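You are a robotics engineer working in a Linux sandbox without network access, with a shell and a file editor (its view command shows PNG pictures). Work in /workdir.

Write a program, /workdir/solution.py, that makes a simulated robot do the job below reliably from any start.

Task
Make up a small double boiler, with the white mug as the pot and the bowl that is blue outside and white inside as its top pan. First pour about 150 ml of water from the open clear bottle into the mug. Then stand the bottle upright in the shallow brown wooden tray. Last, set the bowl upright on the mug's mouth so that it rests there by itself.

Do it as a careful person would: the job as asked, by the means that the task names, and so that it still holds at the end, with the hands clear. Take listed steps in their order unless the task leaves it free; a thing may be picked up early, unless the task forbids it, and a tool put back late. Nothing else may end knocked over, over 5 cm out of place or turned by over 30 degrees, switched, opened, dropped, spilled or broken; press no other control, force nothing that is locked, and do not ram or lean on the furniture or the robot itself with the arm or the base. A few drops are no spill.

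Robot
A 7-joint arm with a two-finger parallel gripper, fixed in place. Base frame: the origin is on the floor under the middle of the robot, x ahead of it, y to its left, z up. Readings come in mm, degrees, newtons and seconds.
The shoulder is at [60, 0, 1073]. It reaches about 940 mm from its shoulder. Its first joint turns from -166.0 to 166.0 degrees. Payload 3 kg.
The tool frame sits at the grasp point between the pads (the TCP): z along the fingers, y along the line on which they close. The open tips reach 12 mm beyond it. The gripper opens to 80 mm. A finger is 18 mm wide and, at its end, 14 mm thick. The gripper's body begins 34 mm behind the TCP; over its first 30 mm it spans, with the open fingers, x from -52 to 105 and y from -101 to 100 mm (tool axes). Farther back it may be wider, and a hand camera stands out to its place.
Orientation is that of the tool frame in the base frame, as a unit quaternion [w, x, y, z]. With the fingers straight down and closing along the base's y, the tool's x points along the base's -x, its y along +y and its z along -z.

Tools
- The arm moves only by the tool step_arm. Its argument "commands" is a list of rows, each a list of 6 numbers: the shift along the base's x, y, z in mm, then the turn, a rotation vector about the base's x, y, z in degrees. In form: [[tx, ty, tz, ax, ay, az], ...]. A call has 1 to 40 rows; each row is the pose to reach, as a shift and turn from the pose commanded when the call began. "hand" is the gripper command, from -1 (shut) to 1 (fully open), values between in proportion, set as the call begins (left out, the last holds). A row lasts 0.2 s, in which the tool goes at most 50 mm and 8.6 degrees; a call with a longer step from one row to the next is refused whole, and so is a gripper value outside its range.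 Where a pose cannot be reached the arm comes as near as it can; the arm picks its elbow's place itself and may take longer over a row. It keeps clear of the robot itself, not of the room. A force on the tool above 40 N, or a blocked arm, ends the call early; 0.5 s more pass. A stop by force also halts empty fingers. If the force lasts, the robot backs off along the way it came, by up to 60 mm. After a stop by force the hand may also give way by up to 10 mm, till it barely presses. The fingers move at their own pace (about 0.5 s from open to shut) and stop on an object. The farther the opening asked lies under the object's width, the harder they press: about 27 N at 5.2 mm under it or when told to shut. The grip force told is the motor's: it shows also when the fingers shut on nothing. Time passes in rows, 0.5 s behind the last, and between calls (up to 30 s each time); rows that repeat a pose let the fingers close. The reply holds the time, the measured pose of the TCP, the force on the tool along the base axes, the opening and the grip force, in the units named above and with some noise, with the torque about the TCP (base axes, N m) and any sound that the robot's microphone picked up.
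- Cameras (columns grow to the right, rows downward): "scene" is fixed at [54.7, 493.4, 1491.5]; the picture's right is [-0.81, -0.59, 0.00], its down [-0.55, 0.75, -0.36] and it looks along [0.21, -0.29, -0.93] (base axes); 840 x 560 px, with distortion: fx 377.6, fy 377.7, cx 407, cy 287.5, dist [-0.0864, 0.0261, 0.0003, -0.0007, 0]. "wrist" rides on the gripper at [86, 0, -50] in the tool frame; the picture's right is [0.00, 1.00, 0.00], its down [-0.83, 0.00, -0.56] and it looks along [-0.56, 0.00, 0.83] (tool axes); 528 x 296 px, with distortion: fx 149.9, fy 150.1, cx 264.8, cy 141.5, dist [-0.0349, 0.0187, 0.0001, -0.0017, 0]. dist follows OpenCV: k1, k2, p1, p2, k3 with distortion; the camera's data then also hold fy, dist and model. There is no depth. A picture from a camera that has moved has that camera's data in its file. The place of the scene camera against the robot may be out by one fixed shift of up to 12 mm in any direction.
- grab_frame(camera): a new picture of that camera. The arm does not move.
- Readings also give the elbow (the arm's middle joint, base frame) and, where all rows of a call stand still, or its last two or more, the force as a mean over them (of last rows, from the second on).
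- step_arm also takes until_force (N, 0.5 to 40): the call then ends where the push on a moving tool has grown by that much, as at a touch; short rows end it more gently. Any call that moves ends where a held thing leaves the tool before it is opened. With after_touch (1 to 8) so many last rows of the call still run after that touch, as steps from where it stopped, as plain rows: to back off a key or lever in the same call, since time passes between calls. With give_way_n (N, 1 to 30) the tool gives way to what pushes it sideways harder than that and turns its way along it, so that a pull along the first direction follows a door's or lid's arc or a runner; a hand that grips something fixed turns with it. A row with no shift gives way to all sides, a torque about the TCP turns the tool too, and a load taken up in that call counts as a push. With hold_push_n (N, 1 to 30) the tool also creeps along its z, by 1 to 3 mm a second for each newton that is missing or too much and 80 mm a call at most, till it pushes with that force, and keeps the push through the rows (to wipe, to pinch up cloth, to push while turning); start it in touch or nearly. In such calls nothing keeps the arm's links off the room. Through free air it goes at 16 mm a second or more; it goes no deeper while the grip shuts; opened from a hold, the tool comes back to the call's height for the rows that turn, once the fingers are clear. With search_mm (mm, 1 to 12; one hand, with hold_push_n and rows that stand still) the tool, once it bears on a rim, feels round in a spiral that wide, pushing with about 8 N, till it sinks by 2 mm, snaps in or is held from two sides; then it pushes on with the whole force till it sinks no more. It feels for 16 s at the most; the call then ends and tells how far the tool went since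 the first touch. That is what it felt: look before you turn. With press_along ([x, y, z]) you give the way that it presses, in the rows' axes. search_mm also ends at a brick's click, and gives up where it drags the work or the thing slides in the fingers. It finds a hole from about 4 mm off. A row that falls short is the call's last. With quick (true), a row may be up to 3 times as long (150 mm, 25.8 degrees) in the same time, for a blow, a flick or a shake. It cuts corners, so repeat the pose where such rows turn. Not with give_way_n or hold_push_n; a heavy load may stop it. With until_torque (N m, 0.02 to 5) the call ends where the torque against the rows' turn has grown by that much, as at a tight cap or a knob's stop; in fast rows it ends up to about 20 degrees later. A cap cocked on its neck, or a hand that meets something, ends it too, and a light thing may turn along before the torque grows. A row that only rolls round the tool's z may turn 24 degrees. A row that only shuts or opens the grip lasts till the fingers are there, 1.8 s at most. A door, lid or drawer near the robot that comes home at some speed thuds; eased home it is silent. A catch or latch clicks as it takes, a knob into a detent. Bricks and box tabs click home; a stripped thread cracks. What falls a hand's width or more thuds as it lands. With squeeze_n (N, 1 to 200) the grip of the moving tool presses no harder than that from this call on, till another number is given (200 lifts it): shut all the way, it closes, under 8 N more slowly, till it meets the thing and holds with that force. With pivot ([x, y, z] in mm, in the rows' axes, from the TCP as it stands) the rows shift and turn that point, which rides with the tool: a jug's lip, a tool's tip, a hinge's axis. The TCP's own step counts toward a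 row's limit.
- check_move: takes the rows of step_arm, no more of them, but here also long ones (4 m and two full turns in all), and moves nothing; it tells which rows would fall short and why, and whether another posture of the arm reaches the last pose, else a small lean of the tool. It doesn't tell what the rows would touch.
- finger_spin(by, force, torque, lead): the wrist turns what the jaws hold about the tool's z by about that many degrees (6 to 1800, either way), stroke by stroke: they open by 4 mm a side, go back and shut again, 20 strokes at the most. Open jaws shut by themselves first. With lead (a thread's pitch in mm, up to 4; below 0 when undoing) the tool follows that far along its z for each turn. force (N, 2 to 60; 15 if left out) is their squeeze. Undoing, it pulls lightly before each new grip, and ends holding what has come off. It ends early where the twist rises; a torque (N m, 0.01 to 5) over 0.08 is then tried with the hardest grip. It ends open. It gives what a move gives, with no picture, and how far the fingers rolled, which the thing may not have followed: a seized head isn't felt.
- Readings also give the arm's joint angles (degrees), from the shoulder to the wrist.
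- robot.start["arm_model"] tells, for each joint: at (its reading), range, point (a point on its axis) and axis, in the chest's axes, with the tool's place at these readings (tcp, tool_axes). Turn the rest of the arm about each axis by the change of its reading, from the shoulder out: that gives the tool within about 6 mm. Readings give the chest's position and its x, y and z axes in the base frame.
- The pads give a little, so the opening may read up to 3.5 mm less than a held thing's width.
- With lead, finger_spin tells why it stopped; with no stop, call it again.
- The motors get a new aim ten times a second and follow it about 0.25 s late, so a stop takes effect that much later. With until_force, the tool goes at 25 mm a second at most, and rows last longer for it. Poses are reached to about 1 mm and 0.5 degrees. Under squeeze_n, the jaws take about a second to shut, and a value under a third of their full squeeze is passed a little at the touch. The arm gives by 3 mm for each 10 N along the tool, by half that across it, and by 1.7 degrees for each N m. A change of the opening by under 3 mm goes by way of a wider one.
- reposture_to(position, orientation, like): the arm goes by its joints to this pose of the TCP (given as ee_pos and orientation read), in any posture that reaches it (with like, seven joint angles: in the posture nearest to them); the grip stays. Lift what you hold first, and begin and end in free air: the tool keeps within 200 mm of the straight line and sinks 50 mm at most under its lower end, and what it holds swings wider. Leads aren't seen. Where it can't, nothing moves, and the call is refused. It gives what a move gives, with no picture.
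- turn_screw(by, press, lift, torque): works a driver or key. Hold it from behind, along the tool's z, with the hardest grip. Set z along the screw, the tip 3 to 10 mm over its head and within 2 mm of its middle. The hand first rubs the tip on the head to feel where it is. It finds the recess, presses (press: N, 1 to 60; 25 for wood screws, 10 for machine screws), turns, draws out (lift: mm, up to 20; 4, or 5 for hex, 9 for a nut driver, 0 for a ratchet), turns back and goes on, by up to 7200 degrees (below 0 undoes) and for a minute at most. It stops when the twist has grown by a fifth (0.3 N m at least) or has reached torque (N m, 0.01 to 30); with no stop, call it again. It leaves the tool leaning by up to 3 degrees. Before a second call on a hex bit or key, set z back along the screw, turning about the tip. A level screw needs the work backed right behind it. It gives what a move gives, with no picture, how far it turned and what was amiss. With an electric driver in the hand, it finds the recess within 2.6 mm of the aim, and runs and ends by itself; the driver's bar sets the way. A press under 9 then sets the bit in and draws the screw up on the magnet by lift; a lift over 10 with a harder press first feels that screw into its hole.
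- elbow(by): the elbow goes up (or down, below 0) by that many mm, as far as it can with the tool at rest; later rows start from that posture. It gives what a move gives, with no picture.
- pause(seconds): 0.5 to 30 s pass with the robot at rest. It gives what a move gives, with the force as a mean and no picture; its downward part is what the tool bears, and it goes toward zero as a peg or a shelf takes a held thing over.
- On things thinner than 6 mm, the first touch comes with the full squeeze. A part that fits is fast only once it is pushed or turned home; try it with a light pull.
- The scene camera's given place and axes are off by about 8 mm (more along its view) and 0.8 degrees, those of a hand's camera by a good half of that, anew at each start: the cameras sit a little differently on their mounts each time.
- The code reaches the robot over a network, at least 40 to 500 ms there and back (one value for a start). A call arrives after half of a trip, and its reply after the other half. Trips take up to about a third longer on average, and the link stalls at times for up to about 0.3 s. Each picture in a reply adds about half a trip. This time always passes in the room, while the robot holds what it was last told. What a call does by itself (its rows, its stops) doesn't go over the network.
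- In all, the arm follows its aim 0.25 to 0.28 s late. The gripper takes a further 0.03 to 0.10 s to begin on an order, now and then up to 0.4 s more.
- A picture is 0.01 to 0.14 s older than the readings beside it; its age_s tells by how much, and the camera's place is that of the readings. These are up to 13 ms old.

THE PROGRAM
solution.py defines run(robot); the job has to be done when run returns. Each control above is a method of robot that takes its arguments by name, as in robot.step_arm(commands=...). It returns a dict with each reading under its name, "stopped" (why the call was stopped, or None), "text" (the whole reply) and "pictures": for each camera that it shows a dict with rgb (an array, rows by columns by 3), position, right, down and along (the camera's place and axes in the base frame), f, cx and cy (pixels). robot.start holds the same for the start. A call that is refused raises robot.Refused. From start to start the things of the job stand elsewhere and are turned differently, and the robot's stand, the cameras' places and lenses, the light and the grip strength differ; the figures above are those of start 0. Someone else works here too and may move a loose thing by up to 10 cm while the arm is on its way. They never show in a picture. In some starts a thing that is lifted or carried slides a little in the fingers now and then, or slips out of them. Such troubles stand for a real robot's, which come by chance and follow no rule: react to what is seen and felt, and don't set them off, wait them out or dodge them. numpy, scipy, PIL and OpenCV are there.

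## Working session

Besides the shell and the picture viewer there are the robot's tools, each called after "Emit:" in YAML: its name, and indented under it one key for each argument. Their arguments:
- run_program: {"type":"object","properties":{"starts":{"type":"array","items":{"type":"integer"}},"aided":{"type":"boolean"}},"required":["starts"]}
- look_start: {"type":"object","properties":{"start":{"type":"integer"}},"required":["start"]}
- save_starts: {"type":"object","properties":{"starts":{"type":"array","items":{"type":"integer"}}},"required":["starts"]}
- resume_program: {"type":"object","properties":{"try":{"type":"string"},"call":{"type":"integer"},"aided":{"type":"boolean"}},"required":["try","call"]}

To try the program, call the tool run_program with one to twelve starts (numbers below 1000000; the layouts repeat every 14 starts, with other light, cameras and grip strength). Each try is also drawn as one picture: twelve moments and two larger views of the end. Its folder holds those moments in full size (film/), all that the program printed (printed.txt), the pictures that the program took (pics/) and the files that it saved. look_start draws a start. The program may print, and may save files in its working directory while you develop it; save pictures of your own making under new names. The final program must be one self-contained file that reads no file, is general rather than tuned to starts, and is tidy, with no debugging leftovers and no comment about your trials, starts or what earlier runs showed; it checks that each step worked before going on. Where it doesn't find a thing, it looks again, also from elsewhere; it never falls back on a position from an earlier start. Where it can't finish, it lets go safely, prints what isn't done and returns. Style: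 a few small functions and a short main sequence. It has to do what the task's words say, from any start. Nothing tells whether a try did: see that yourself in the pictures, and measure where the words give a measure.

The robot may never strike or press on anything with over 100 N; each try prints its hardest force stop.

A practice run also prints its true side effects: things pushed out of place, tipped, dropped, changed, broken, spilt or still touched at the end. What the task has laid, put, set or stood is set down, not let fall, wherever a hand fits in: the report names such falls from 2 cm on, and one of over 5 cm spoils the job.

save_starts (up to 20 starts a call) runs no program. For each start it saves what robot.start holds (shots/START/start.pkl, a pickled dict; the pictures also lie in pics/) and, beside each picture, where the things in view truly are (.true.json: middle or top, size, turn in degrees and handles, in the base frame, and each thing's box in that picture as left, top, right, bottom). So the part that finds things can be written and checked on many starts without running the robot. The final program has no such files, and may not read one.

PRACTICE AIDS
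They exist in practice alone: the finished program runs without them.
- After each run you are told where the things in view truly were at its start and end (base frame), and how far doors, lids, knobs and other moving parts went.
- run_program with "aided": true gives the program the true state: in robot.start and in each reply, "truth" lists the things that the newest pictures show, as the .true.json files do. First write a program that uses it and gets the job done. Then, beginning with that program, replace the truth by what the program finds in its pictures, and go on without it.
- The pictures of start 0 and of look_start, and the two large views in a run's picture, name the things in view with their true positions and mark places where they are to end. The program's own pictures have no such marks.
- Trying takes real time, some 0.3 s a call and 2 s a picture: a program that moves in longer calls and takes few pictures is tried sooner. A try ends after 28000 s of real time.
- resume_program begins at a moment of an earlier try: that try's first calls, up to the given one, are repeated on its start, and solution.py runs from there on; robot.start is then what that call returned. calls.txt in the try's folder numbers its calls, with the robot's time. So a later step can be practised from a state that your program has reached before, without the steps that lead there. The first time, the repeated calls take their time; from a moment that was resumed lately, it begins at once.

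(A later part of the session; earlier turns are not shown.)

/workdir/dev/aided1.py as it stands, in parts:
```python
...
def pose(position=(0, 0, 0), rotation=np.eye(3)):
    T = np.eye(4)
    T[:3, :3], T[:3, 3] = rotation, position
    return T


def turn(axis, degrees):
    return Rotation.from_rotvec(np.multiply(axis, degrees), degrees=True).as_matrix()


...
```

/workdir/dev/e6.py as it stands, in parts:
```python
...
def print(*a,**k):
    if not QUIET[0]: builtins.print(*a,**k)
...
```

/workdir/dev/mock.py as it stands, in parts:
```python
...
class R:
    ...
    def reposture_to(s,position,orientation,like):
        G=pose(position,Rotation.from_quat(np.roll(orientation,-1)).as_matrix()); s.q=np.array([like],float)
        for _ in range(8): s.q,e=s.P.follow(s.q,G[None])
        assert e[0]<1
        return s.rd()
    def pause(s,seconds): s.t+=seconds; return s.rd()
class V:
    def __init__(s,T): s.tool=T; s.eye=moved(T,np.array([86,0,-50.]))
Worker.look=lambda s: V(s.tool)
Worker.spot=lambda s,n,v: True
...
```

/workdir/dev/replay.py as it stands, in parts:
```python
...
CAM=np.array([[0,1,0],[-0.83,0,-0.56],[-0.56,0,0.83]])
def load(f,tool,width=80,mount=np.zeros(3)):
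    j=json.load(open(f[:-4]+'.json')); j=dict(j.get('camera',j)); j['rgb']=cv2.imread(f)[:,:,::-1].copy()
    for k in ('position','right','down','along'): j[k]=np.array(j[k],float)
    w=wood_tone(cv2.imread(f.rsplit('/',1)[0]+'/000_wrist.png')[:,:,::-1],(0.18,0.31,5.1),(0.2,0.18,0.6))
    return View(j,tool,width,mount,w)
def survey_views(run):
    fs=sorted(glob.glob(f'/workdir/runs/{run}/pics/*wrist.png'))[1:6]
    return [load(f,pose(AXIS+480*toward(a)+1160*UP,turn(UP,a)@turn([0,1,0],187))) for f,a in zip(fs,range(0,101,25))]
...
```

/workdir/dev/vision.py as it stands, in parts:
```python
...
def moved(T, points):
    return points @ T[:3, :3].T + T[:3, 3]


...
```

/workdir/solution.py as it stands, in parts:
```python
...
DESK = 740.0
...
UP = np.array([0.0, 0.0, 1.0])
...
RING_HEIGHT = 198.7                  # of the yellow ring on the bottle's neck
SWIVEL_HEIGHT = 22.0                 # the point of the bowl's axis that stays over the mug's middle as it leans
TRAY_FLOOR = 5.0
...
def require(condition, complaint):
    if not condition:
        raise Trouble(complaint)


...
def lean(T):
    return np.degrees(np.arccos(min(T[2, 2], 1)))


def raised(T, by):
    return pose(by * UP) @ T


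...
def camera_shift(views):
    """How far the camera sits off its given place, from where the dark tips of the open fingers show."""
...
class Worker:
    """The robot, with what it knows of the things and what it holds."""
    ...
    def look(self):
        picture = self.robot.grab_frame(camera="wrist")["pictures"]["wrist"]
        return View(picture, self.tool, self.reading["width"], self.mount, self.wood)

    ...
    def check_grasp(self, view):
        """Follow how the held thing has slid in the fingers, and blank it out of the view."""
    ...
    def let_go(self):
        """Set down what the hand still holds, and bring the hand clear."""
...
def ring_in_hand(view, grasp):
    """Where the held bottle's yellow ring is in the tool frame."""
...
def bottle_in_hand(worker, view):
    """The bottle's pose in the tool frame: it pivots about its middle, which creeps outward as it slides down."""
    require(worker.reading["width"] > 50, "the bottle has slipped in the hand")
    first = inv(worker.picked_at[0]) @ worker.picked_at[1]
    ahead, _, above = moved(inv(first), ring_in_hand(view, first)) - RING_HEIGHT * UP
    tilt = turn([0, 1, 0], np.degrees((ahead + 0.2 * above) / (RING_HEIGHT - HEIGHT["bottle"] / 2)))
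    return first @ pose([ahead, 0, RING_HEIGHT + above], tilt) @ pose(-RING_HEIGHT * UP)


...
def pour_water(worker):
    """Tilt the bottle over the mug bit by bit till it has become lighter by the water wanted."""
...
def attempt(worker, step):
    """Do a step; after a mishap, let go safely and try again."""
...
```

```bash
cd /workdir; sed -n 326,450p solution.py
```

```text
            error = np.c_[(goals - T)[:, :3, 3] / 300, twist]
            Jt = np.concatenate([np.cross(axes, T[:, None, :3, 3] - points) / 300, axes], 2)
            step = (Jt @ np.linalg.solve(Jt.swapaxes(1, 2) @ Jt + 1e-3 * np.eye(6), error[..., None]))[..., 0]
            q = np.clip(q + np.degrees(step / np.maximum(1, 3 * abs(step).max(1, keepdims=True))), self.low, self.high)
        return q, 300 * norm(error, axis=1)

    def room(self, q, balls, obstacles):
        """How far the forearm and the tool's balls keep from each upright cylinder (x, y, radius, top)."""
        points, axes, T = self.forward(q)
        wrist, forearm, side = points[:, 4], axes[:, 4], axes[:, 5]
        links = [wrist, wrist + 80 * side, wrist + 70 * side - 100 * forearm, wrist - 210 * forearm, points[:, 3]]
        centres = np.hstack([np.stack(links, 1), balls[:, :3] @ T[:, :3, :3].swapaxes(1, 2) + T[:, None, :3, 3]])
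        beside = norm(centres[:, :, None, :2] - obstacles[:, :2], axis=3) - obstacles[:, 2]
        above = centres[:, :, None, 2] - obstacles[:, 3]
        radii = np.r_[58, 55, 42, 62, 90, balls[:, 3]]
        return (np.hypot(np.maximum(beside, 0), np.maximum(above, 0)) - radii[:, None]).min(1)

    def costs(self, joints, tool, routes, balls, obstacles):
        """Each route's cost from tight passes, joint limits and travel; infinite where it can't be taken."""
        q = np.tile(joints, (len(routes), 1))
        paths = np.array([[T for A, B in zip([tool] + route, route) for T in sweep(A, B, 6)] for route in routes])
        travel, miss, slack, room = 0, 0, np.inf, np.inf
        for goals in paths.swapaxes(0, 1):
            before, (q, error) = q, self.follow(q, goals)
            travel += abs(q - before).max(1)
            miss = np.maximum(miss, error)
            slack = np.minimum(slack, np.c_[q - self.low, self.high - q, q[:, 3] - 22].min(1))
            room = np.minimum(room, self.room(q, balls, obstacles))
        cost = (np.maximum(40 - room, 0) ** 2).sum(1) + np.maximum(25 - slack, 0) ** 2 + 100 * miss + 0.2 * travel
        return np.where((miss < 4) & (slack > 1) & (room.min(1) > 0), cost, np.inf)


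# ---------------------------------------------------------------- the robot at its desk

class Worker:
    """The robot, with what it knows of the things and what it holds."""

    def __init__(self, robot):
        self.robot, self.reading, self.planner = robot, robot.start, Planner(robot.start)
        self.mount = np.zeros(3)     # the camera's shift, in its own axes
        self.wood = wood_tone(robot.start["pictures"]["wrist"]["rgb"], (0.18, 0.31, 5.1), (0.2, 0.18, 0.6))
        self.things = {}             # their poses as last seen standing
        self.held = None
        self.grasp = None            # the held thing's pose in the tool frame
        self.picked_at = None        # the tool's pose and the held thing's as the fingers shut
        self.full_weight = None      # the bottle's, before any pouring

    @property
    def tool(self):
        return pose(self.reading["ee_pos"], Rotation.from_quat(np.roll(self.reading["orientation"], -1)).as_matrix())

    def holding_at(self, T):
        """The tool pose that puts the held thing at T."""
        return T @ inv(self.grasp)

    def move(self, *goals, pace=1.0, touch=None):
        """Go through the goals. With touch (N), end where the tool meets something and tell whether it did."""
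        path = []
        for A, B in zip((self.tool,) + goals, goals):
            steps = [gap(P, Q) for P, Q in zip([A] + sweep(A, B, 8), sweep(A, B, 8))]
            path += sweep(A, B, int(8 * max(max(norm(d[:3]) / 35, norm(d[3:]) / 6) for d in steps) / pace) + 1)
        path += path[-1:]
        for i in range(0, len(path), 40):
            rows = [gap(self.tool, T).tolist() for T in path[i:i + 40]]
            self.reading = self.robot.step_arm(commands=rows, **({"until_force": touch} if touch else {}))
            if touch and "as much as was asked" in (self.reading["stopped"] or ""):
                return True
            require(not self.reading["stopped"], self.reading["stopped"])
            miss = gap(self.tool, path[i:i + 40][-1])
            require(norm(miss[:3]) < 15 and norm(miss[3:]) < 4, "the arm fell short of a pose")
        return False

    def set_fingers(self, opening):
        self.reading = self.robot.step_arm(commands=[[0] * 6] * 5, hand=min(opening / 40 - 1, 1))

    def weigh(self, seconds):
        self.reading = self.robot.pause(seconds=seconds)
        return -self.reading["mean force"][2]

    def look(self):
        picture = self.robot.grab_frame(camera="wrist")["pictures"]["wrist"]
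        return View(picture, self.tool, self.reading["width"], self.mount, self.wood)

    def overlook(self, azimuth, radius, height):
        """Bring the hand, fingers down and elbow up, to a place over the desk, and look."""
        quaternion = Rotation.from_matrix(turn(UP, azimuth) @ turn([0, 1, 0], 187)).as_quat()
        self.reading = self.robot.reposture_to(position=(AXIS + radius * toward(azimuth) + height * UP).tolist(),
                                               orientation=np.roll(quaternion, 1).tolist(),
                                               like=[azimuth, -10, 0, 115, 0, 80, 0])
        return self.look()

    def find(self, name, views, around, reach):
        """Search the views for a thing and note its pose. Tells whether it showed."""
        partner = dict(bottle="tray", tray="bottle", bowl="mug", mug=None)[name]      # these two may share a place
        others = {other: T for other, T in self.things.items() if other not in (name, partner, self.held)}
        found = search(views, name, around, reach, others)
        if found is not None:
            self.things[name] = found
        return found is not None

    def spot(self, name, view):
        """Find a thing anew near where it was last seen."""
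        return self.find(name, [view], self.things[name], 130)

    def plan(self, options, route, passing=()):
        """The option with the best route; the things in passing are no obstacles."""
        obstacles = [(0, 0, np.inf, DESK)]
        for name, T in self.things.items():
            if name != self.held and name not in passing:
                obstacles.append((*T[:2, 3], 88 if name == "tray" else RADIUS[name], T[2, 3] + HEIGHT[name]))
                obstacles += [(*moved(T, 58 * toward(0))[:2], 20, DESK + 88)] * (name == "mug")
        balls = HAND_BALLS
        if self.held:
            balls = np.r_[balls, np.c_[moved(self.grasp, BALLS[self.held][:, :3]), BALLS[self.held][:, 3]]]
        routes = [route(option) for option in options]
        costs = self.planner.costs(self.reading["joint angles"], self.tool, routes, balls, np.array(obstacles))
        require(np.isfinite(costs.min()), "no free way was found")
        return options[costs.argmin()]

    def approach(self, name, options, route, looks, passing=()):
        """Take the best route toward a thing up to its last look, and start over if the thing has been moved.
        looks are indices into the route. Gives the option taken."""
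        for _ in range(4):
            option, reached = self.plan(options, route, passing), 0
            way = route(option)
```

```bash
cd /workdir; ls runs/031_start280004; cat runs/031_start280004/printed.txt; cat runs/031_start280004/calls.txt | cut -c1-200 | head -80; cat dev/t_slide.py
```

```text
calls.txt
film
film.png
pics
printed.txt
solution.py
pour_water: the bottle has slipped in the hand
Stopped: stopped in row 23: the held thing left the tool; the commanded pose is now the measured one. Not done: pour_water, stand_bottle, seat_bowl.
1 1.7 s step_arm
2 4.6 s reposture_to
3 4.9 s grab_frame
4 7.5 s reposture_to
5 7.7 s grab_frame
6 9.4 s reposture_to
7 9.6 s grab_frame
8 11.5 s reposture_to
9 11.7 s grab_frame
10 13.4 s reposture_to
11 13.6 s grab_frame
12 34.0 s reposture_to
13 34.2 s grab_frame
14 36.6 s reposture_to
15 36.9 s grab_frame
16 44.7 s step_arm
17 44.9 s grab_frame
18 47.9 s step_arm
19 48.1 s grab_frame
20 52.8 s step_arm
21 54.7 s step_arm
22 54.9 s grab_frame
23 58.3 s step_arm
24 58.5 s grab_frame
25 80.1 s pause
26 86.3 s step_arm
27 86.5 s grab_frame
28 90.0 s step_arm
29 90.2 s grab_frame
30 93.0 s pause
31 98.7 s step_arm
import glob,pickle,numpy as np
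from sol import *
for f in sorted(glob.glob('../runs/01[278]*/log.pkl')+glob.glob('../runs/02[89]*/log.pkl')):
    L=pickle.load(open(f,'rb')); out=[]; prev=None
    for l in L:
        if l['held']=='bottle' and 'bottle' in l['truth']:
            c=moved(inv(l['tool']),np.array(l['truth']['bottle']['centre'])); h=106.5-c[0]
            if prev!='bottle': out.append([]); 
            out[-1].append((h,l['width']))
        prev=l['held']
    print(f.split('/')[2][4:].replace('start',''),' | '.join(f"{o[0][0]:.0f}>{o[min(1,len(o)-1)][0]:.0f}>{o[-1][0]:.0f} w{o[0][1]-o[min(1,len(o)-1)][1]:.1f},{o[0][1]-o[-1][1]:.1f}" for o in out),end=' ;; ')
```

View /workdir/runs/031_start280004/film.png

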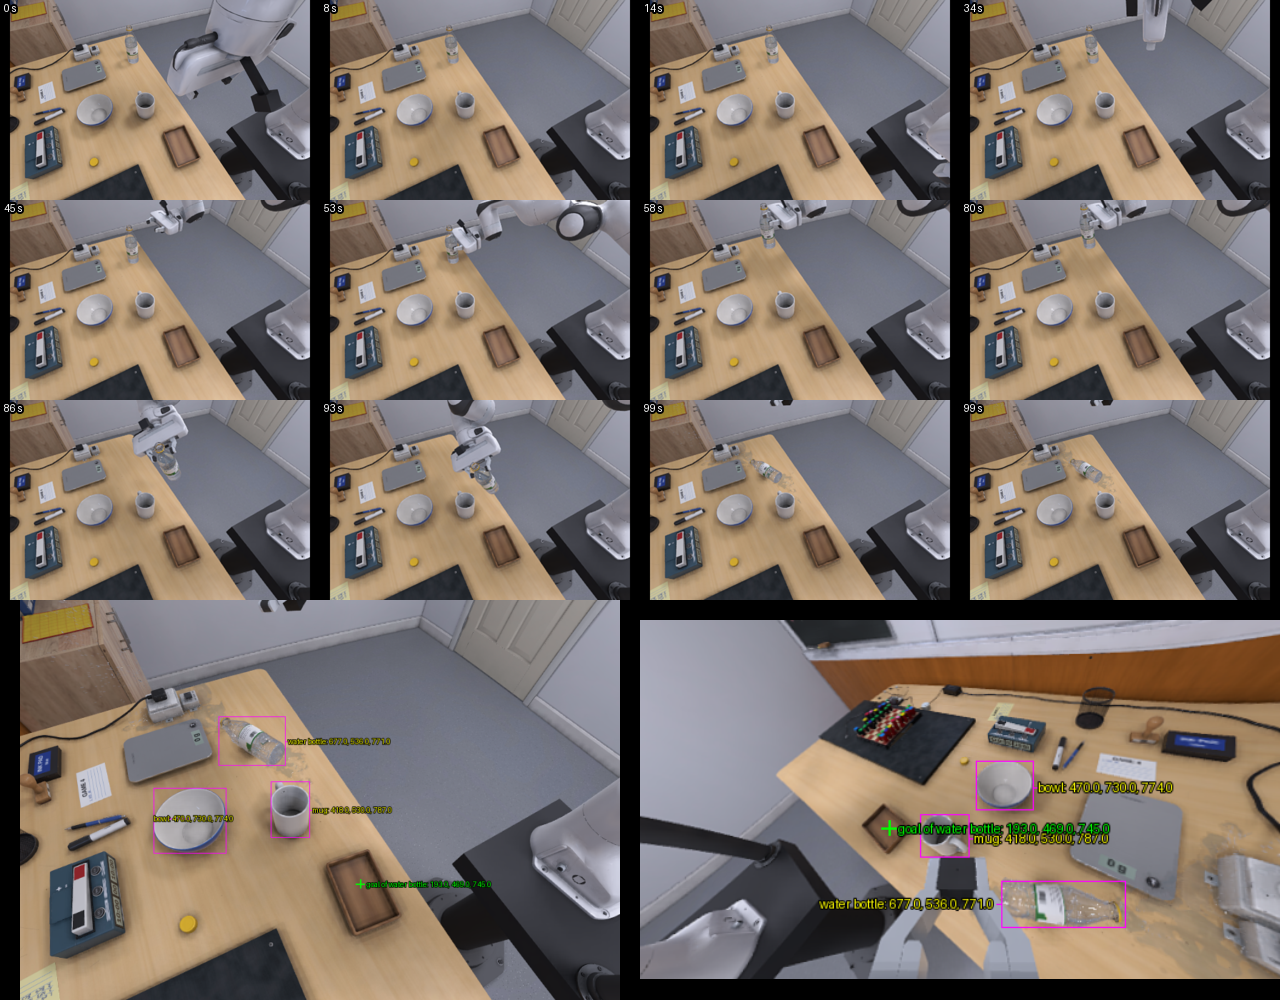

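```bash
cd /workdir/dev; python t_slide.py; ls ../runs/031_start280004/pics
```

```text
20 113>119>123 w-0.2,-0.1 ;; 21 113>114>120 w0.1,1.2 ;; 24 114>113>124 w0.0,0.4 | 112>112>113 w0.0,0.5 ;; 25 115>116>116 w0.0,1.0 ;; 26 117>118>123 w0.0,1.0 ;; 27 113>113>125 w0.0,1.6 | 110>113>118 w0.4,0.5 ;; 14 115>115>116 w0.0,-0.3 ;; 15 112>113>112 w0.0,0.3 ;; 16 110>110>110 w0.0,0.0 ;; 17 112>112>113 w0.0,-0.1 ;; 19 116>117>116 w0.0,0.6 ;; 22 112>111>112 w0.0,0.1 ;; 10 114>114>116 w0.0,0.6 ;; 11 113>113>113 w0.2,0.4 ;; 24 113>166>166 w15.5,15.5 | 113>176>176 w22.4,22.4 | 113>120>124 w-0.2,0.0 ;; 25 115>115>115 w0.0,1.3 ;; 27 113>113>117 w0.1,1.8 ;; 6 110>111>115 w0.0,0.4 ;; 2007 115>116>116 w0.0,-0.1 ;; 2031 115>115>115 w0.0,0.8 ;; 2039 110>112>123 w0.6,0.7 ;; 2046 112>112>112 w0.0,0.0 ;; 2052 114>115>124 w0.0,0.6 ;; 2060 117>119>124 w0.3,1.8 ;; 2085 120>119>119 w0.0,0.4 ;; 2087 112>112>112 w0.0,0.0 ;; 2096 114>114>124 w-0.1,0.5 ;; 2127 114>114>114 w0.0,0.2 ;; 2139 116>116>116 w0.0,0.3 ;; 909 108>108>109 w0.0,0.8 ;; 2001 118>119>118 w0.0,-0.2 ;; 2002 111>111>112 w0.0,-0.1 ;; 2003 114>114>114 w0.0,-0.3 ;; 2004 110>111>110 w0.0,0.1 ;; 2005 110>110>111 w0.2,0.5 ;; 2006 116>215>215 w34.8,34.8 | 117>117>118 w0.0,0.9 | 117>116>116 w0.0,0.0 ;; 000_scene.json
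000_scene.png
000_wrist.json
000_wrist.png
003_wrist.json
003_wrist.png
006_wrist.json
006_wrist.png
008_wrist.json
008_wrist.png
010_wrist.json
010_wrist.png
013_wrist.json
013_wrist.png
016_wrist.json
016_wrist.png
018_wrist.json
018_wrist.png
021_wrist.json
021_wrist.png
023_wrist.json
023_wrist.png
027_wrist.json
027_wrist.png
030_wrist.json
030_wrist.png
035_wrist.json
035_wrist.png
037_wrist.json
037_wrist.png
```

```bash
cd /workdir/dev; cat replay.py; cat mont.py; cat ../runs/031_start280004/pics/030_wrist.json; python mont.py 031_start280004 2 1.5 27,30,35,37 2>&1 | tail -3
```

```text
import sys,json,glob,cv2,numpy as np
import sol
from sol import *
np.set_printoptions(precision=1,suppress=True,linewidth=200)
CAM=np.array([[0,1,0],[-0.83,0,-0.56],[-0.56,0,0.83]])
def load(f,tool,width=80,mount=np.zeros(3)):
    j=json.load(open(f[:-4]+'.json')); j=dict(j.get('camera',j)); j['rgb']=cv2.imread(f)[:,:,::-1].copy()
    for k in ('position','right','down','along'): j[k]=np.array(j[k],float)
    w=wood_tone(cv2.imread(f.rsplit('/',1)[0]+'/000_wrist.png')[:,:,::-1],(0.18,0.31,5.1),(0.2,0.18,0.6))
    return View(j,tool,width,mount,w)
def survey_views(run):
    fs=sorted(glob.glob(f'/workdir/runs/{run}/pics/*wrist.png'))[1:6]
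    return [load(f,pose(AXIS+480*toward(a)+1160*UP,turn(UP,a)@turn([0,1,0],187))) for f,a in zip(fs,range(0,101,25))]
if __name__=='__main__':
  for run in sys.argv[1:]:
    views=survey_views(run); sh=camera_shift(views)
    for v in views: v.eye=v.eye+sh@v.axes
    for k in LEAST_FIT: LEAST_FIT[k]=-1
    th={}; out=[]
    for n in SHAPES:
        T=search(views,n,pose(AXIS+DESK*UP),980,{k:v for k,v in th.items() if (n,k) not in (('bottle','tray'),('bowl','mug'))}); th[n]=T
        out.append(f'{n} {T[:2,3].round()} {fit(views,SHAPES[n],T):.2f}')
    print(run,sh,*out)
import sys,cv2,numpy as np,glob,os
def mont(files,cols=3,scale=1.0,out='/tmp/a.png'):
    ims=[]
    for f in files:
        im=cv2.imread(f) if isinstance(f,str) else f
        if im.shape[1]!=528: im=cv2.resize(im,(528,296),interpolation=cv2.INTER_AREA)
        im=cv2.resize(im,None,fx=scale,fy=scale,interpolation=cv2.INTER_CUBIC)
        if isinstance(f,str): cv2.putText(im,os.path.basename(f)[:3],(4,16),0,0.55,(0,0,255),2)
        ims.append(im)
    while len(ims)%cols: ims.append(np.zeros_like(ims[0]))
    cv2.imwrite(out,np.vstack([np.hstack(ims[i:i+cols]) for i in range(0,len(ims),cols)]))
if __name__=='__main__':
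    d=sys.argv[1]; cols=int(sys.argv[2]); sc=float(sys.argv[3])
    fs=[glob.glob(f'{d}/pics/{k}*.png')[-1] for k in sys.argv[4:]] or sorted(glob.glob(f'{d}/pics/*wrist.png'))
    mont(fs,cols,sc)
{"position": [756.0, 409.2, 1075.9], "right": [0.9982, 0.0597, -0.0006], "down": [0.0366, -0.6181, -0.7853], "along": [-0.0472, 0.7838, -0.6191], "f": 149.9, "cx": 264.8, "cy": 141.5, "fy": 150.1, "dist": [-0.0349, 0.0187, 0.0001, -0.0017, 0], "model": "radial", "age_s": 0.028}    fs=[glob.glob(f'{d}/pics/{k}*.png')[-1] for k in sys.argv[4:]] or sorted(glob.glob(f'{d}/pics/*wrist.png'))
        ~~~~~~~~~~~~~~~~~~~~~~~~~~~~~~~^^^^
IndexError: list index out of range
```

```bash
cd /workdir/dev; python mont.py ../runs/031_start280004 2 1.5 027 030 035 037
cat > t_fail.py <<'E'
import json,numpy as np
from replay import *
run='031_start280004'
views=survey_views(run); sh=camera_shift(views); print('mount',sh)
st=json.load(open(f'../runs/{run}/pics/000_wrist.json')); 
T0=pose([387.9,186.2,1093.8])
def tool_of(f):
    j=json.load(open(f[:-4]+'.json')); A=np.array([j[k] for k in('right','down','along')])
    C=CAM/np.linalg.norm(CAM,axis=1,keepdims=True)
    R=A.T@C; u,_,vt=np.linalg.svd(R); R=u@vt
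    return pose(np.array(j['position'])-R@np.array([86,0,-50]),R)
class W: pass
w=W(); w.reading={'width':58}
for k in ('027','030','035','037'):
    f=f'../runs/{run}/pics/{k}_wrist.png'; T=tool_of(f); v=load(f,T,58,sh)
    if k=='027':
        h=T[2,3]-DESK
        side=pose([-4,0,h],turn([0,1,0],4)@np.array([[0,0,1],[0,-1,0],[1,0,0]]))
        g=inv(side); ring=moved(T,ring_in_hand(v,g)); stood=pose(ring-RING_HEIGHT*UP,(T@g)[:3,:3]); w.picked_at=(T,stood)
        print(k,'grip h',h,'est',(inv(stood)@T)[:3,3])
    else:
        try: g=bottle_in_hand(w,v); print(k,inv(g)[:3,3],lean(T@g))
        except Trouble as e: print(k,e)
E
python t_fail.py
```

```text
mount [ 1.7 -1.   9.1]
027 grip h 116.39170461808749 est [ -3.3   0.2 115.8]
030 [-10.6   0.2 140.9] 3.860402881192841
035 [-10.5   0.2 149.9] 38.191110901471404
037 the bottle has slipped in the hand
```

View /tmp/a.png

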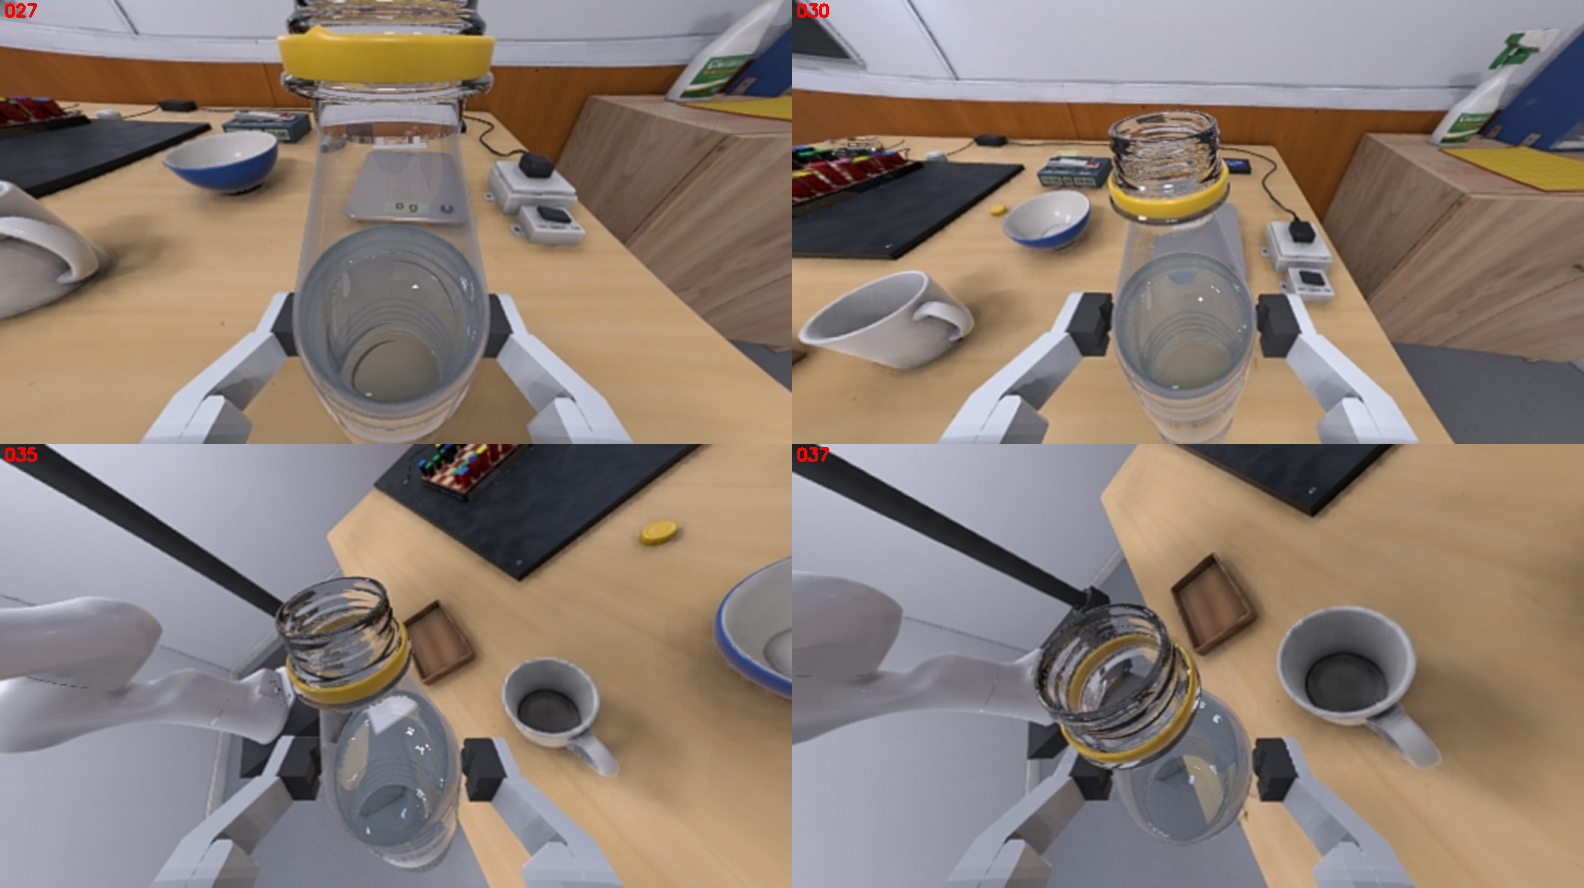

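```bash
cd /workdir/dev; cat > t_slide2.py <<'E'
import glob,pickle,numpy as np
from sol import *
class W: pass
allv=[]
for f in sorted(glob.glob('../runs/01[78]*/log.pkl')+glob.glob('../runs/02[89]*/log.pkl')):
    L=pickle.load(open(f,'rb')); out=[]; prev=None
    for l in L:
        if l['held']=='bottle' and 'bottle' in l['truth']:
            c=moved(inv(l['tool']),np.array(l['truth']['bottle']['centre'])); h=106.5-c[0]
            if prev!='bottle': out.append([])
            out[-1].append((inv(l['grasp'])[2,3],h))
        prev=l['held']
    print(f.split('/')[2],' | '.join(' '.join(f'{e:.0f}' for e,h in o[1:])+f' (true {o[-1][1]:.0f})' for o in out))
E
python t_slide2.py
```

```text
017_start14 116 116 116 117 116 117 116 116 (true 116)
017_start15 113 114 114 114 113 113 113 113 (true 112)
017_start16 110 110 110 111 111 111 110 110 (true 110)
017_start17 113 112 113 113 113 113 113 113 (true 113)
017_start19 116 117 116 117 117 117 117 116 (true 116)
017_start22 112 112 113 112 112 111 112 112 (true 112)
018_start10 115 114 115 114 115 117 118 118 (true 116)
018_start11 113 114 114 114 114 115 114 113 (true 113)
018_start24 114 (true 166) | 114 (true 176) | 113 121 120 120 121 120 121 122 (true 124)
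018_start25 116 116 117 116 117 117 117 117 (true 115)
018_start27 113 113 114 114 115 115 119 122 (true 117)
018_start6 111 111 115 115 115 115 117 118 (true 115)
028_start2007 116 116 116 116 116 116 117 118 (true 116)
028_start2031 116 116 116 116 117 117 116 115 (true 115)
028_start2039 112 112 125 125 125 126 125 125 (true 123)
028_start2046 113 113 113 114 113 114 113 113 (true 112)
028_start2052 114 115 122 122 122 122 122 124 (true 124)
028_start2060 118 119 119 119 120 120 120 126 (true 124)
028_start2085 120 119 120 120 120 120 120 119 (true 119)
028_start2087 114 114 114 114 115 114 114 114 (true 112)
028_start2096 116 116 117 117 117 117 122 125 (true 124)
028_start2127 114 114 115 115 115 115 115 114 (true 114)
028_start2139 116 116 117 117 117 117 116 116 (true 116)
028_start909 110 110 110 109 110 110 110 110 (true 109)
029_start2001 118 118 118 118 118 118 118 118 118 119 118 (true 118)
029_start2002 112 112 112 111 112 111 112 112 111 111 (true 112)
029_start2003 115 115 115 116 115 116 116 115 115 115 115 (true 114)
029_start2004 112 112 113 113 113 113 114 113 112 112 (true 110)
029_start2005 111 111 111 111 111 111 111 112 111 112 (true 111)
029_start2006 117 (true 215) | 118 118 119 118 119 118 119 118 (true 118) | 117 117 117 (true 116)
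```

```bash
cd /workdir/dev; python - <<'E'
s=open('sol.py').read()
s=s.replace('''SWIVEL_HEIGHT = 22.0 ''','''SHOULDER_HEIGHT = 132.0              # above it the bottle tapers, and swings in the fingers
SWIVEL_HEIGHT = 22.0 ''',1)
s=s.replace('''    return first @ pose([ahead, 0, RING_HEIGHT + above], tilt) @ pose(-RING_HEIGHT * UP)
''','''    grasp = first @ pose([ahead, 0, RING_HEIGHT + above], tilt) @ pose(-RING_HEIGHT * UP)
    require(inv(grasp)[2, 3] < SHOULDER_HEIGHT, "the bottle has slid down to its shoulder")
    return grasp
''',1)
s=s.replace('''    for _ in range(8):
        try:
            return step(worker)
        except (Trouble, worker.robot.Refused) as mishap:
            print(f"{step.__name__}: {mishap}")
            worker.let_go()
    raise''','''    for mishaps in range(8):
        try:
            if mishaps:
                worker.let_go()
            return step(worker)
        except (Trouble, worker.robot.Refused) as mishap:
            print(f"{step.__name__}: {mishap}")
    worker.let_go()
    raise''',1)
open('sol.py','w').write(s)
E
diff sol_v6.py sol.py; time python mock.py | grep -c Poured; cat sol.py wrap.py > ../solution.py
```

```text
19a20
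> SHOULDER_HEIGHT = 132.0              # above it the bottle tapers, and swings in the fingers
551c552,554
<     return first @ pose([ahead, 0, RING_HEIGHT + above], tilt) @ pose(-RING_HEIGHT * UP)
---
>     grasp = first @ pose([ahead, 0, RING_HEIGHT + above], tilt) @ pose(-RING_HEIGHT * UP)
>     require(inv(grasp)[2, 3] < SHOULDER_HEIGHT, "the bottle has slid down to its shoulder")
>     return grasp
742c745
<     for _ in range(8):
---
>     for mishaps in range(8):
743a747,748
>             if mishaps:
>                 worker.let_go()
747c752
<             worker.let_go()
---
>     worker.let_go()
14
real	1m17.196s
user	1m16.669s
sys	0m0.131s
```

Emit:
run_program:
  starts: [280004,24]
  aided: true

```text
start 280004: the program ran to its end; ended at 314 s after 102 calls; force stops 0; side effects: none; picture: runs/032_start280004/film.png
truly, at the start (base frame, mm): water bottle middle [753.0, 454.0, 846.0], turned 157.0 degrees; mug middle [418.0, 530.0, 787.0], turned 0.0 degrees; piece tray top [193.0, 469.0, 745.0], turned -6.0 degrees; bowl middle [470.0, 730.0, 774.0], turned 0.0 degrees; piece tray middle [193.0, 469.0, 751.0], turned -6.0 degrees
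truly, at the end (base frame, mm): water bottle middle [185.0, 475.0, 851.0], turned -140.0 degrees; mug middle [418.0, 530.0, 787.0], turned -1.0 degrees; bowl middle [400.0, 530.0, 867.0], turned -58.0 degrees; piece tray middle [193.0, 469.0, 751.0], turned -6.0 degrees; lid middle [280.0, 800.0, 746.0], turned 0.0 degrees
truly, parts that move: kitchen scale tare button slides from 0 (shut) to 2 (open) mm: -0 at the start, -0 to -0 on the way, -0 at the end; work light switch turns from -10 (shut) to 10 (open) degrees: 10 at the start, 10 to 10 on the way, 10 at the end; top desk pedestal drawer slides from 0 (shut) to 455 (open) mm: 0 at the start, 0 to 0 on the way, 0 at the end; clock minutes key slides from 0 (shut) to 2 (open) mm: -0 at the start, -0 to -0 on the way, -0 at the end; clock start key slides from 0 (shut) to 2 (open) mm: -0 at the start, -0 to -0 on the way, -0 at the end; clock clear key slides from 0 (shut) to 2 (open) mm: -0 at the start, -0 to -0 on the way, -0 at the end; clock rocker turns from -6 (shut) to 6 (open) degrees: 6 at the start, 6 to 6 on the way, 6 at the end; clock battery lid turns from 0 (shut) to 110 (open) degrees: -0 at the start, -0 to -0 on the way, -0 at the end
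0.0, 732.0, 913.0] 1
  [24] in hand [ -2.  -60.7  37.2] lean 0.9 width 11.6 err [ 0.2  0.2 -0. ] true 1
  plan cost 17 of 17
  option 75 t 260.3
      [25] bowl fit 0.31 foot [400.5 531.4 893.3] lean 1.4 true [401.0, 531.0, 928.0] 1
  [25] in hand [ -2.2 -59.   39. ] lean 1.4 width 11.3 err [ 0.2  0.  -0.7] true 1
  [25] mug [399.4 530.7 740. ] yaw 40 fit 0.61 err [-0.8  0.7]
      [26] bowl fit 0.32 foot [399.4 532.6 866.4] lean 0.3 true [399.0, 532.0, 901.0] 1
  [26] in hand [ -2.9 -59.3  38.3] lean 0.3 width 11.3 err [ 0.4  0.4 -0.6] true 1
  [26] mug [398.2 530.7 740. ] yaw 40 fit 0.56 err [-2.   0.7]
  touch at 10.2 over goal
      [27] bowl fit 0.41 foot [395.6 530.1 833.6] lean 10.0 true [402.0, 531.0, 867.0] 10
      [28] bowl fit 0.41 foot [400.  530.  833.2] lean 0.9 true [400.0, 530.0, 867.0] 1
The double boiler is made up.
FINAL {'bottle': ([185.0, 475.0, 851.0], 0), 'mug': ([418.0, 530.0, 787.0], 0), 'tray': ([193.0, 469.0, 751.0], 0), 'bowl': ([400.0, 530.0, 867.0], 1)}

start 24: the program ran to its end; ended at 285 s after 98 calls; force stops 0; side effects: none; picture: runs/032_start24/film.png
truly, at the start (base frame, mm): water bottle middle [602.0, 410.0, 846.0], turned -111.0 degrees; mug middle [418.0, 480.0, 787.0], turned 0.0 degrees; piece tray top [52.0, 406.0, 745.0], turned 96.0 degrees; bowl middle [470.0, 680.0, 774.0], turned 0.0 degrees
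truly, at the end (base frame, mm): water bottle middle [46.0, 410.0, 851.0], turned -54.0 degrees; mug middle [419.0, 480.0, 787.0], turned 2.0 degrees; bowl middle [400.0, 479.0, 867.0], turned -32.0 degrees; lid middle [280.0, 750.0, 746.0], turned 0.0 degrees
truly, parts that move: kitchen scale tare button slides from 0 (shut) to 2 (open) mm: -0 at the start, -0 to -0 on the way, -0 at the end; work light switch turns from -10 (shut) to 10 (open) degrees: 10 at the start, 10 to 10 on the way, 10 at the end; top desk pedestal drawer slides from 0 (shut) to 455 (open) mm: 0 at the start, 0 to 0 on the way, 0 at the end; clock clear key slides from 0 (shut) to 2 (open) mm: -0 at the start, -0 to -0 on the way, -0 at the end; clock rocker turns from -6 (shut) to 6 (open) degrees: 6 at the start, 6 to 6 on the way, 6 at the end; clock battery lid turns from 0 (shut) to 110 (open) degrees: -0 at the start, -0 to -0 on the way, -0 at the end; clock minutes key slides from 0 (shut) to 2 (open) mm: -0 at the start, -0 to -0 on the way, -0 at the end; clock start key slides from 0 (shut) to 2 (open) mm: -0 at the start, -0 to -0 on the way, -0 at the end
true [472.0, 683.0, 915.0] 0
  [24] in hand [ -2.1 -60.9  35.7] lean 0.8 width 11.2 err [-0.1  1.  -0.1] true 0
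  plan cost 13 of 23
  option 90 t 234.3
      [25] bowl fit 0.31 foot [399.2 480.8 895.5] lean 0.8 true [398.0, 480.0, 929.0] 1
  [25] in hand [ -2.2 -61.3  36.1] lean 0.8 width 11.2 err [1.2 0.3 0.5] true 1
  [25] mug [398.4 480.3 740. ] yaw 60 fit 0.64 err [-1.8  0.3]
      [26] bowl fit 0.32 foot [398.  479.5 866.2] lean 0.4 true [398.0, 479.0, 900.0] 1
  [26] in hand [ -2.1 -60.9  35.5] lean 0.4 width 11.2 err [0.1 0.8 0.2] true 1
  [26] mug [397.7 480.2 740. ] yaw 60 fit 0.59 err [-2.5  0.2]
  touch at 12.1 over goal
      [27] bowl fit 0.48 foot [394.7 480.  833.9] lean 11.5 true [402.0, 481.0, 867.0] 11
      [28] bowl fit 0.45 foot [399.  481.1 834.1] lean 1.1 true [400.0, 479.0, 867.0] 1
The double boiler is made up.
FINAL {'bottle': ([46.0, 410.0, 851.0], 0), 'mug': ([419.0, 480.0, 787.0], 0), 'tray': ([52.0, 406.0, 751.0], 0), 'bowl': ([400.0, 479.0, 867.0], 1)}
```

```bash
cd /workdir; cp dev/sol.py solution.py; cp dev/sol.py dev/sol_v7.py; grep -v '^ *$' runs/032_start280004/printed.txt | cut -c1-140 | head -60; echo; grep -E 'pour_water|stand_bottle|seat_bowl|Poured' runs/032_start24/printed.txt
```

```text
  [4] mug [402.6 529.7 740. ] yaw 0 fit 0.63 err [ 2.4 -0.3]
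  [4] bowl [471.1 727.7 740. ] yaw 0 fit 0.60 err [ 1.1 -2.3]
  [4] tray [193.5 471.2 740. ] yaw -7 fit 0.65 err [0.5 2.2]
  [4] bottle [751.6 449.4 740. ] yaw 0 fit 0.40 err [-1.4 -4.6]
  [5] mug [401.1 530.2 740. ] yaw 0 fit 0.67 err [0.9 0.2]
  [6] bottle [751.2 451.1 740. ] yaw 0 fit 0.44 err [-1.8 -2.9]
  plan cost 28 of 8
  option 60 t 39.3
  [7] bottle [752.8 453.8 740. ] yaw 0 fit 0.49 err [-0.2 -0.2]
  [8] bottle [753.2 454.  740. ] yaw 0 fit 0.55 err [ 0.2 -0. ]
  [10] in hand [-11.8  -0.    6.3] lean 1.4 width 61.0 err [0.6 1.  0.3] true 2
  weigh 20 4.14 
  plan cost 397 of 7
  option (120, -55) t 82.8
  [11] in hand [-16.3  -0.    7.5] lean 39.9 width 59.8 err [1.1 0.7 1.1] true 39
  [11] mug [400.6 529.6 740. ] yaw 0 fit 0.57 err [ 0.4 -0.4]
  [12] in hand [-18.1  -0.    8. ] lean 43.7 width 59.7 err [2.3 0.1 0.5] true 43
  [12] mug [400.7 529.2 740. ] yaw 0 fit 0.53 err [ 0.5 -0.8]
  [13] in hand [-17.8  -0.    7.9] lean 59.6 width 59.7 err [2.9 0.7 0.8] true 59
  mouth wood 0.00 min 1.00 seen 0.72
  [14] in hand [-17.9  -0.    8. ] lean 72.0 width 59.8 err [2.6 0.1 0.7] true 71
  mouth wood 0.00 min 1.00 seen 0.28
  weigh 6 4.11 3 ml at 71.8
  weigh 6 4.18 -4 ml at 78.3
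  weigh 6 4.08 6 ml at 79.9
  weigh 6 3.78 37 ml at 82.0
  weigh 6 3.28 88 ml at 84.0
  weigh 6 2.95 121 ml at 84.9
  weigh 6 2.94 122 ml at 85.5
  weigh 6 2.84 133 ml at 85.7
  weigh 6 2.89 127 ml at 85.7
  weigh 6 2.64 153 ml at 86.6
  [15] in hand [-18.4  -0.    8.1] lean 0.4 width 59.6 err [ 2.8 -0.4 -1.3] true 2
  weigh 15 2.62 155 ml at 0.5
Poured 155 ml.
  plan cost 1258 of 18
  option (70, 70) t 202.0
  [16] in hand [-18.9  -0.    8.2] lean 39.9 width 59.7 err [ 2.6 -1.  -0.1] true 40
  [16] tray [191.2 470.2 740. ] yaw -7 fit 0.61 err [-1.8  1.2]
  [17] in hand [-18.3  -0.    8.1] lean 0.7 width 59.5 err [ 2.3 -1.  -0.4] true 1
  touch at 11.7 over goal
  [18] bottle [185.4 474.6 745. ] yaw -7 fit 0.46 err [ 0.4 -0.4]
  [19] tray [193.3 468.9 740. ] yaw -7 fit 0.61 err [ 0.3 -0.1]
  [20] mug [400.8 529.9 740. ] yaw 0 fit 0.66 err [ 0.6 -0.1]
  [21] bowl [470.9 728.1 740. ] yaw 0 fit 0.70 err [ 0.9 -1.9]
  plan cost 739 of 9
  option (135, 1) t 240.2
  [22] bowl [469.8 729.4 740. ] yaw 0 fit 0.69 err [-0.2 -0.6]
  [23] bowl [471.  731.1 740. ] yaw 0 fit 0.62 err [1.  1.1]
  weigh 2 3.10 
      [24] bowl fit 0.38 foot [469.9 731.7 879. ] lean 0.9 true [470.0, 732.0, 913.0] 1
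  [24] in hand [ -2.  -60.7  37.2] lean 0.9 width 11.6 err [ 0.2  0.2 -0. ] true 1
  plan cost 17 of 17
  option 75 t 260.3
      [25] bowl fit 0.31 foot [400.5 531.4 893.3] lean 1.4 true [401.0, 531.0, 928.0] 1
  [25] in hand [ -2.2 -59.   39. ] lean 1.4 width 11.3 err [ 0.2  0.  -0.7] true 1
  [25] mug [399.4 530.7 740. ] yaw 40 fit 0.61 err [-0.8  0.7]
      [26] bowl fit 0.32 foot [399.4 532.6 866.4] lean 0.3 true [399.0, 532.0, 901.0] 1
  [26] in hand [ -2.9 -59.3  38.3] lean 0.3 width 11.3 err [ 0.4  0.4 -0.6] true 1
  [26] mug [398.2 530.7 740. ] yaw 40 fit 0.56 err [-2.   0.7]

Poured 148 ml.
```

```bash
cd /workdir/dev; cat mkexp.py; head -30 e4.py; ls ../shots | head -3; cat ../runs/031_start280004/pics/027_wrist.json; echo; cat ../runs/032_start280004/calls.txt | sed -n 18,26p
```

```text
# usage: python mkexp.py RUN LOGINDEX expfile  -> builds ../solution.py that resumes with the logged state
import pickle,sys,numpy as np
run,i,exp=sys.argv[1],int(sys.argv[2]),sys.argv[3]
L=pickle.load(open(f'../runs/{run}/log.pkl','rb')); e=L[i]; nxt=L[min(i+1,len(L)-1)]
st=int(run.split('start')[1])%14
s=pickle.load(open(f'../shots/{st}/start.pkl','rb'))
state=dict(mount=e['mount'].tolist(),held=e['held'],grasp=nxt['grasp'].tolist() if nxt['grasp'] is not None else None,things={k:v.tolist() for k,v in nxt['things'].items()},
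 model={k:np.array(v).tolist() for k,v in s['arm_model'].items()},chest=list(s['chest position']))
src=open('sol.py').read()+open('wrap.py').read()+f'''
STATE={state!r}
def resumed(robot):
    robot.start=dict(robot.start,arm_model=STATE['model']); robot.start.setdefault('chest position',STATE['chest'])
    w=Worker(robot); w.mount=np.array(STATE['mount']); w.held=STATE['held']; w.grasp=np.array(STATE['grasp']); w.things={{k:np.array(v) for k,v in STATE['things'].items()}}
    w.reading=robot.pause(seconds=0.5)
    return w
'''+open(exp).read()+'''
def _run(robot): experiment(resumed(robot))
'''
open('../solution.py','w').write(src)
import builtins
QUIET=[False]
def print(*a,**k):
    if not QUIET[0]: builtins.print(*a,**k)
say=builtins.print
def rim_grip(side,hand):
    rotation = turn([0, 1, 0], 20) @ np.array([[0, hand, 0], [hand, 0, 0], [0, 0, -1]])
    return pose(rotation=turn(UP, side)) @ pose([68.5, 0, HEIGHT["bowl"]-20.7], rotation)
def fit_multi(view, guess, pivot):
    shape, tilts = SHAPES["bowl"] + [(RIM, "light")], range(-21, 22, 7)
    starts = [pivot @ pose(rotation=turn([x, y, 0], 1)) @ inv(pivot) @ guess for x, y, _ in box(tilts, tilts, [0])]
    starts.sort(key=lambda T: -match([view], SHAPES["bowl"], T)[0])
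    fits = [refine([view], shape, T, [0, 1, 2, 3, 4]) for T in starts[:3]+[guess]]
    return max(fits, key=lambda T: match([view], shape, T)[0])
def rep(w,tag,guess=None):
    v=w.look(); t=TRUTH['bowl']
    g=fit_bowl([v],v.tool@w.grasp) if guess is None else fit_multi(v,guess,guess@pose(22*UP))
    F=np.array(w.reading.get('mean force',w.reading['wrist_force']))
    say(f"   {tag:7s} true {np.array(t['centre'])-(*_true_foot('mug'),867)} tilt {t['tilt']:2d} | n {np.degrees(g[:2,2])} ball {moved(g,22*UP)-(*_true_foot('mug'),855)} fit {fit([v],SHAPES['bowl'],g):.2f} inhand {moved(inv(v.tool)@g,34*UP)} w {w.reading['width']} F {F}")
    return g
def levelled(g):
    ax=np.cross(g[:3,2],UP); return pose(moved(g,22*UP)-22*UP,turn(ax/norm(ax),lean(g))@g[:3,:3])
def creep(w,T):
    for _ in range(3):
        w.move(w.holding_at(T),pace=0.1)
        d=moved(w.tool@w.grasp,22*UP)-moved(T,22*UP)
        if norm(d)<0.4: break
    return d
def let(w):
    g=w.tool@w.grasp; w.release(); g=w.things['bowl']=rep(w,'back',levelled(g)); return g
0
1
10
{"position": [756.3, 406.2, 945.5], "right": [0.9984, 0.0557, -0.001], "down": [0.0334, -0.6118, -0.7903], "along": [-0.0447, 0.789, -0.6127], "f": 149.9, "cx": 264.8, "cy": 141.5, "fy": 150.1, "dist": [-0.0349, 0.0187, 0.0001, -0.0017, 0], "model": "radial", "age_s": 0.044}
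18 50.7 s step_arm
19 50.9 s grab_frame
20 55.9 s step_arm
21 57.8 s step_arm
22 58.0 s grab_frame
23 61.3 s step_arm
24 61.5 s grab_frame
25 82.8 s pause
26 89.1 s step_arm
```

Emit:
save_starts:
  starts: [280004]

```text
shots/280004: start.pkl, pics/000_scene.true.json, pics/000_wrist.true.json
```

```bash
cd /workdir/dev; cat > mk10.py <<'E'
import pickle,numpy as np
from replay import *
run='031_start280004'
s=pickle.load(open('../shots/280004/start.pkl','rb'))
L=pickle.load(open('../runs/032_start280004/log.pkl','rb')); e=L[10]
state=dict(mount=e['mount'].tolist(),wood=np.array(e['wood']).tolist(),grasp=e['grasp'].tolist(),things={k:v.tolist() for k,v in e['things'].items()},
 model={k:np.array(v).tolist() for k,v in s['arm_model'].items()},chest=list(s['chest position']))
src=open('sol.py').read()+open('wrap.py').read()+f'''
STATE={state!r}
def _run(robot):
    pic=robot.grab_frame(camera='wrist')
    robot.start=dict(robot.start,arm_model=STATE['model'],pictures=pic['pictures']); robot.start.setdefault('chest position',STATE['chest'])
    w=Worker(robot); w.mount=np.array(STATE['mount']); w.wood=np.float32(STATE['wood']); w.held='bottle'; w.grasp=np.array(STATE['grasp'])
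    w.things={{k:np.array(v) for k,v in STATE['things'].items()}}
    low=raised(w.tool,-130); w.picked_at=(low,low@w.grasp); print('width',w.reading['width'],'stood',w.picked_at[1][:3,3])
    first=[True]
    def pour(w):
        if first and first.pop(): w.check_grasp(w.look()); print('NOT CAUGHT')
        pour_water(w)
    for step in (pour,stand_bottle,seat_bowl): attempt(w,step)
    print('done')
'''
open('../solution.py','w').write(src)
E
python mk10.py && tail -5 ../solution.py
```

```text
    def pour(w):
        if first and first.pop(): w.check_grasp(w.look()); print('NOT CAUGHT')
        pour_water(w)
    for step in (pour,stand_bottle,seat_bowl): attempt(w,step)
    print('done')
```

Emit:
resume_program:
  try: "031_start280004"
  call: 23
  aided: true

```text
start 280004: the program ran to its end; ended at 440 s after 137 calls; force stops 0; side effects: none; picture: runs/034_start280004/film.png
truly, at the start (base frame, mm): water bottle middle [753.0, 454.0, 846.0], turned 157.0 degrees; mug middle [418.0, 530.0, 787.0], turned 0.0 degrees; piece tray top [193.0, 469.0, 745.0], turned -6.0 degrees; bowl middle [470.0, 730.0, 774.0], turned 0.0 degrees; piece tray middle [193.0, 469.0, 751.0], turned -6.0 degrees
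truly, at the end (base frame, mm): water bottle middle [192.0, 470.0, 851.0], turned -140.0 degrees; mug middle [418.0, 530.0, 787.0], turned 1.0 degrees; bowl middle [401.0, 529.0, 867.0], turned -44.0 degrees; piece tray middle [193.0, 469.0, 751.0], turned -6.0 degrees; lid middle [280.0, 800.0, 746.0], turned 0.0 degrees
truly, parts that move: kitchen scale tare button slides from 0 (shut) to 2 (open) mm: -0 at the start, -0 to -0 on the way, -0 at the end; work light switch turns from -10 (shut) to 10 (open) degrees: 10 at the start, 10 to 10 on the way, 10 at the end; top desk pedestal drawer slides from 0 (shut) to 455 (open) mm: 0 at the start, 0 to 0 on the way, 0 at the end; clock minutes key slides from 0 (shut) to 2 (open) mm: -0 at the start, -0 to -0 on the way, -0 at the end; clock start key slides from 0 (shut) to 2 (open) mm: -0 at the start, -0 to -0 on the way, -0 at the end; clock clear key slides from 0 (shut) to 2 (open) mm: -0 at the start, -0 to -0 on the way, -0 at the end; clock rocker turns from -6 (shut) to 6 (open) degrees: 6 at the start, 6 to 6 on the way, 6 at the end; clock battery lid turns from 0 (shut) to 110 (open) degrees: -0 at the start, -0 to -0 on the way, -0 at the end
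.8 878.8] lean 2.2 true [469.0, 731.0, 913.0] 2
  [30] in hand [ -1.5 -59.9  37.5] lean 2.2 width 11.7 err [ 0.8  0.3 -0.3] true 2
  plan cost 15 of 16
  option 75 t 386.4
      [31] bowl fit 0.32 foot [399.9 530.6 892.3] lean 1.2 true [400.0, 530.0, 927.0] 1
  [31] in hand [ -2.3 -58.8  38.8] lean 1.2 width 11.4 err [ 0.3  0.1 -0.7] true 1
  [31] mug [399.4 530.8 740. ] yaw 40 fit 0.62 err [-0.8  0.8]
      [32] bowl fit 0.32 foot [398.  530.6 866.5] lean 0.2 true [398.0, 530.0, 901.0] 0
  [32] in hand [ -1.7 -58.4  38.8] lean 0.2 width 11.5 err [ 0.1  0.6 -0.5] true 0
  [32] mug [399.2 531.1 740. ] yaw 40 fit 0.57 err [-1.   1.1]
  touch at 10.0 over goal
      [33] bowl fit 0.39 foot [398.8 531.9 832.8] lean 8.3 true [402.0, 528.0, 867.0] 8
      [34] bowl fit 0.41 foot [400.6 529.9 833.2] lean 1.9 true [401.0, 529.0, 867.0] 1
done
FINAL {'bottle': ([192.0, 470.0, 851.0], 0), 'mug': ([418.0, 530.0, 787.0], 0), 'tray': ([193.0, 469.0, 751.0], 0), 'bowl': ([401.0, 529.0, 867.0], 1)}
```

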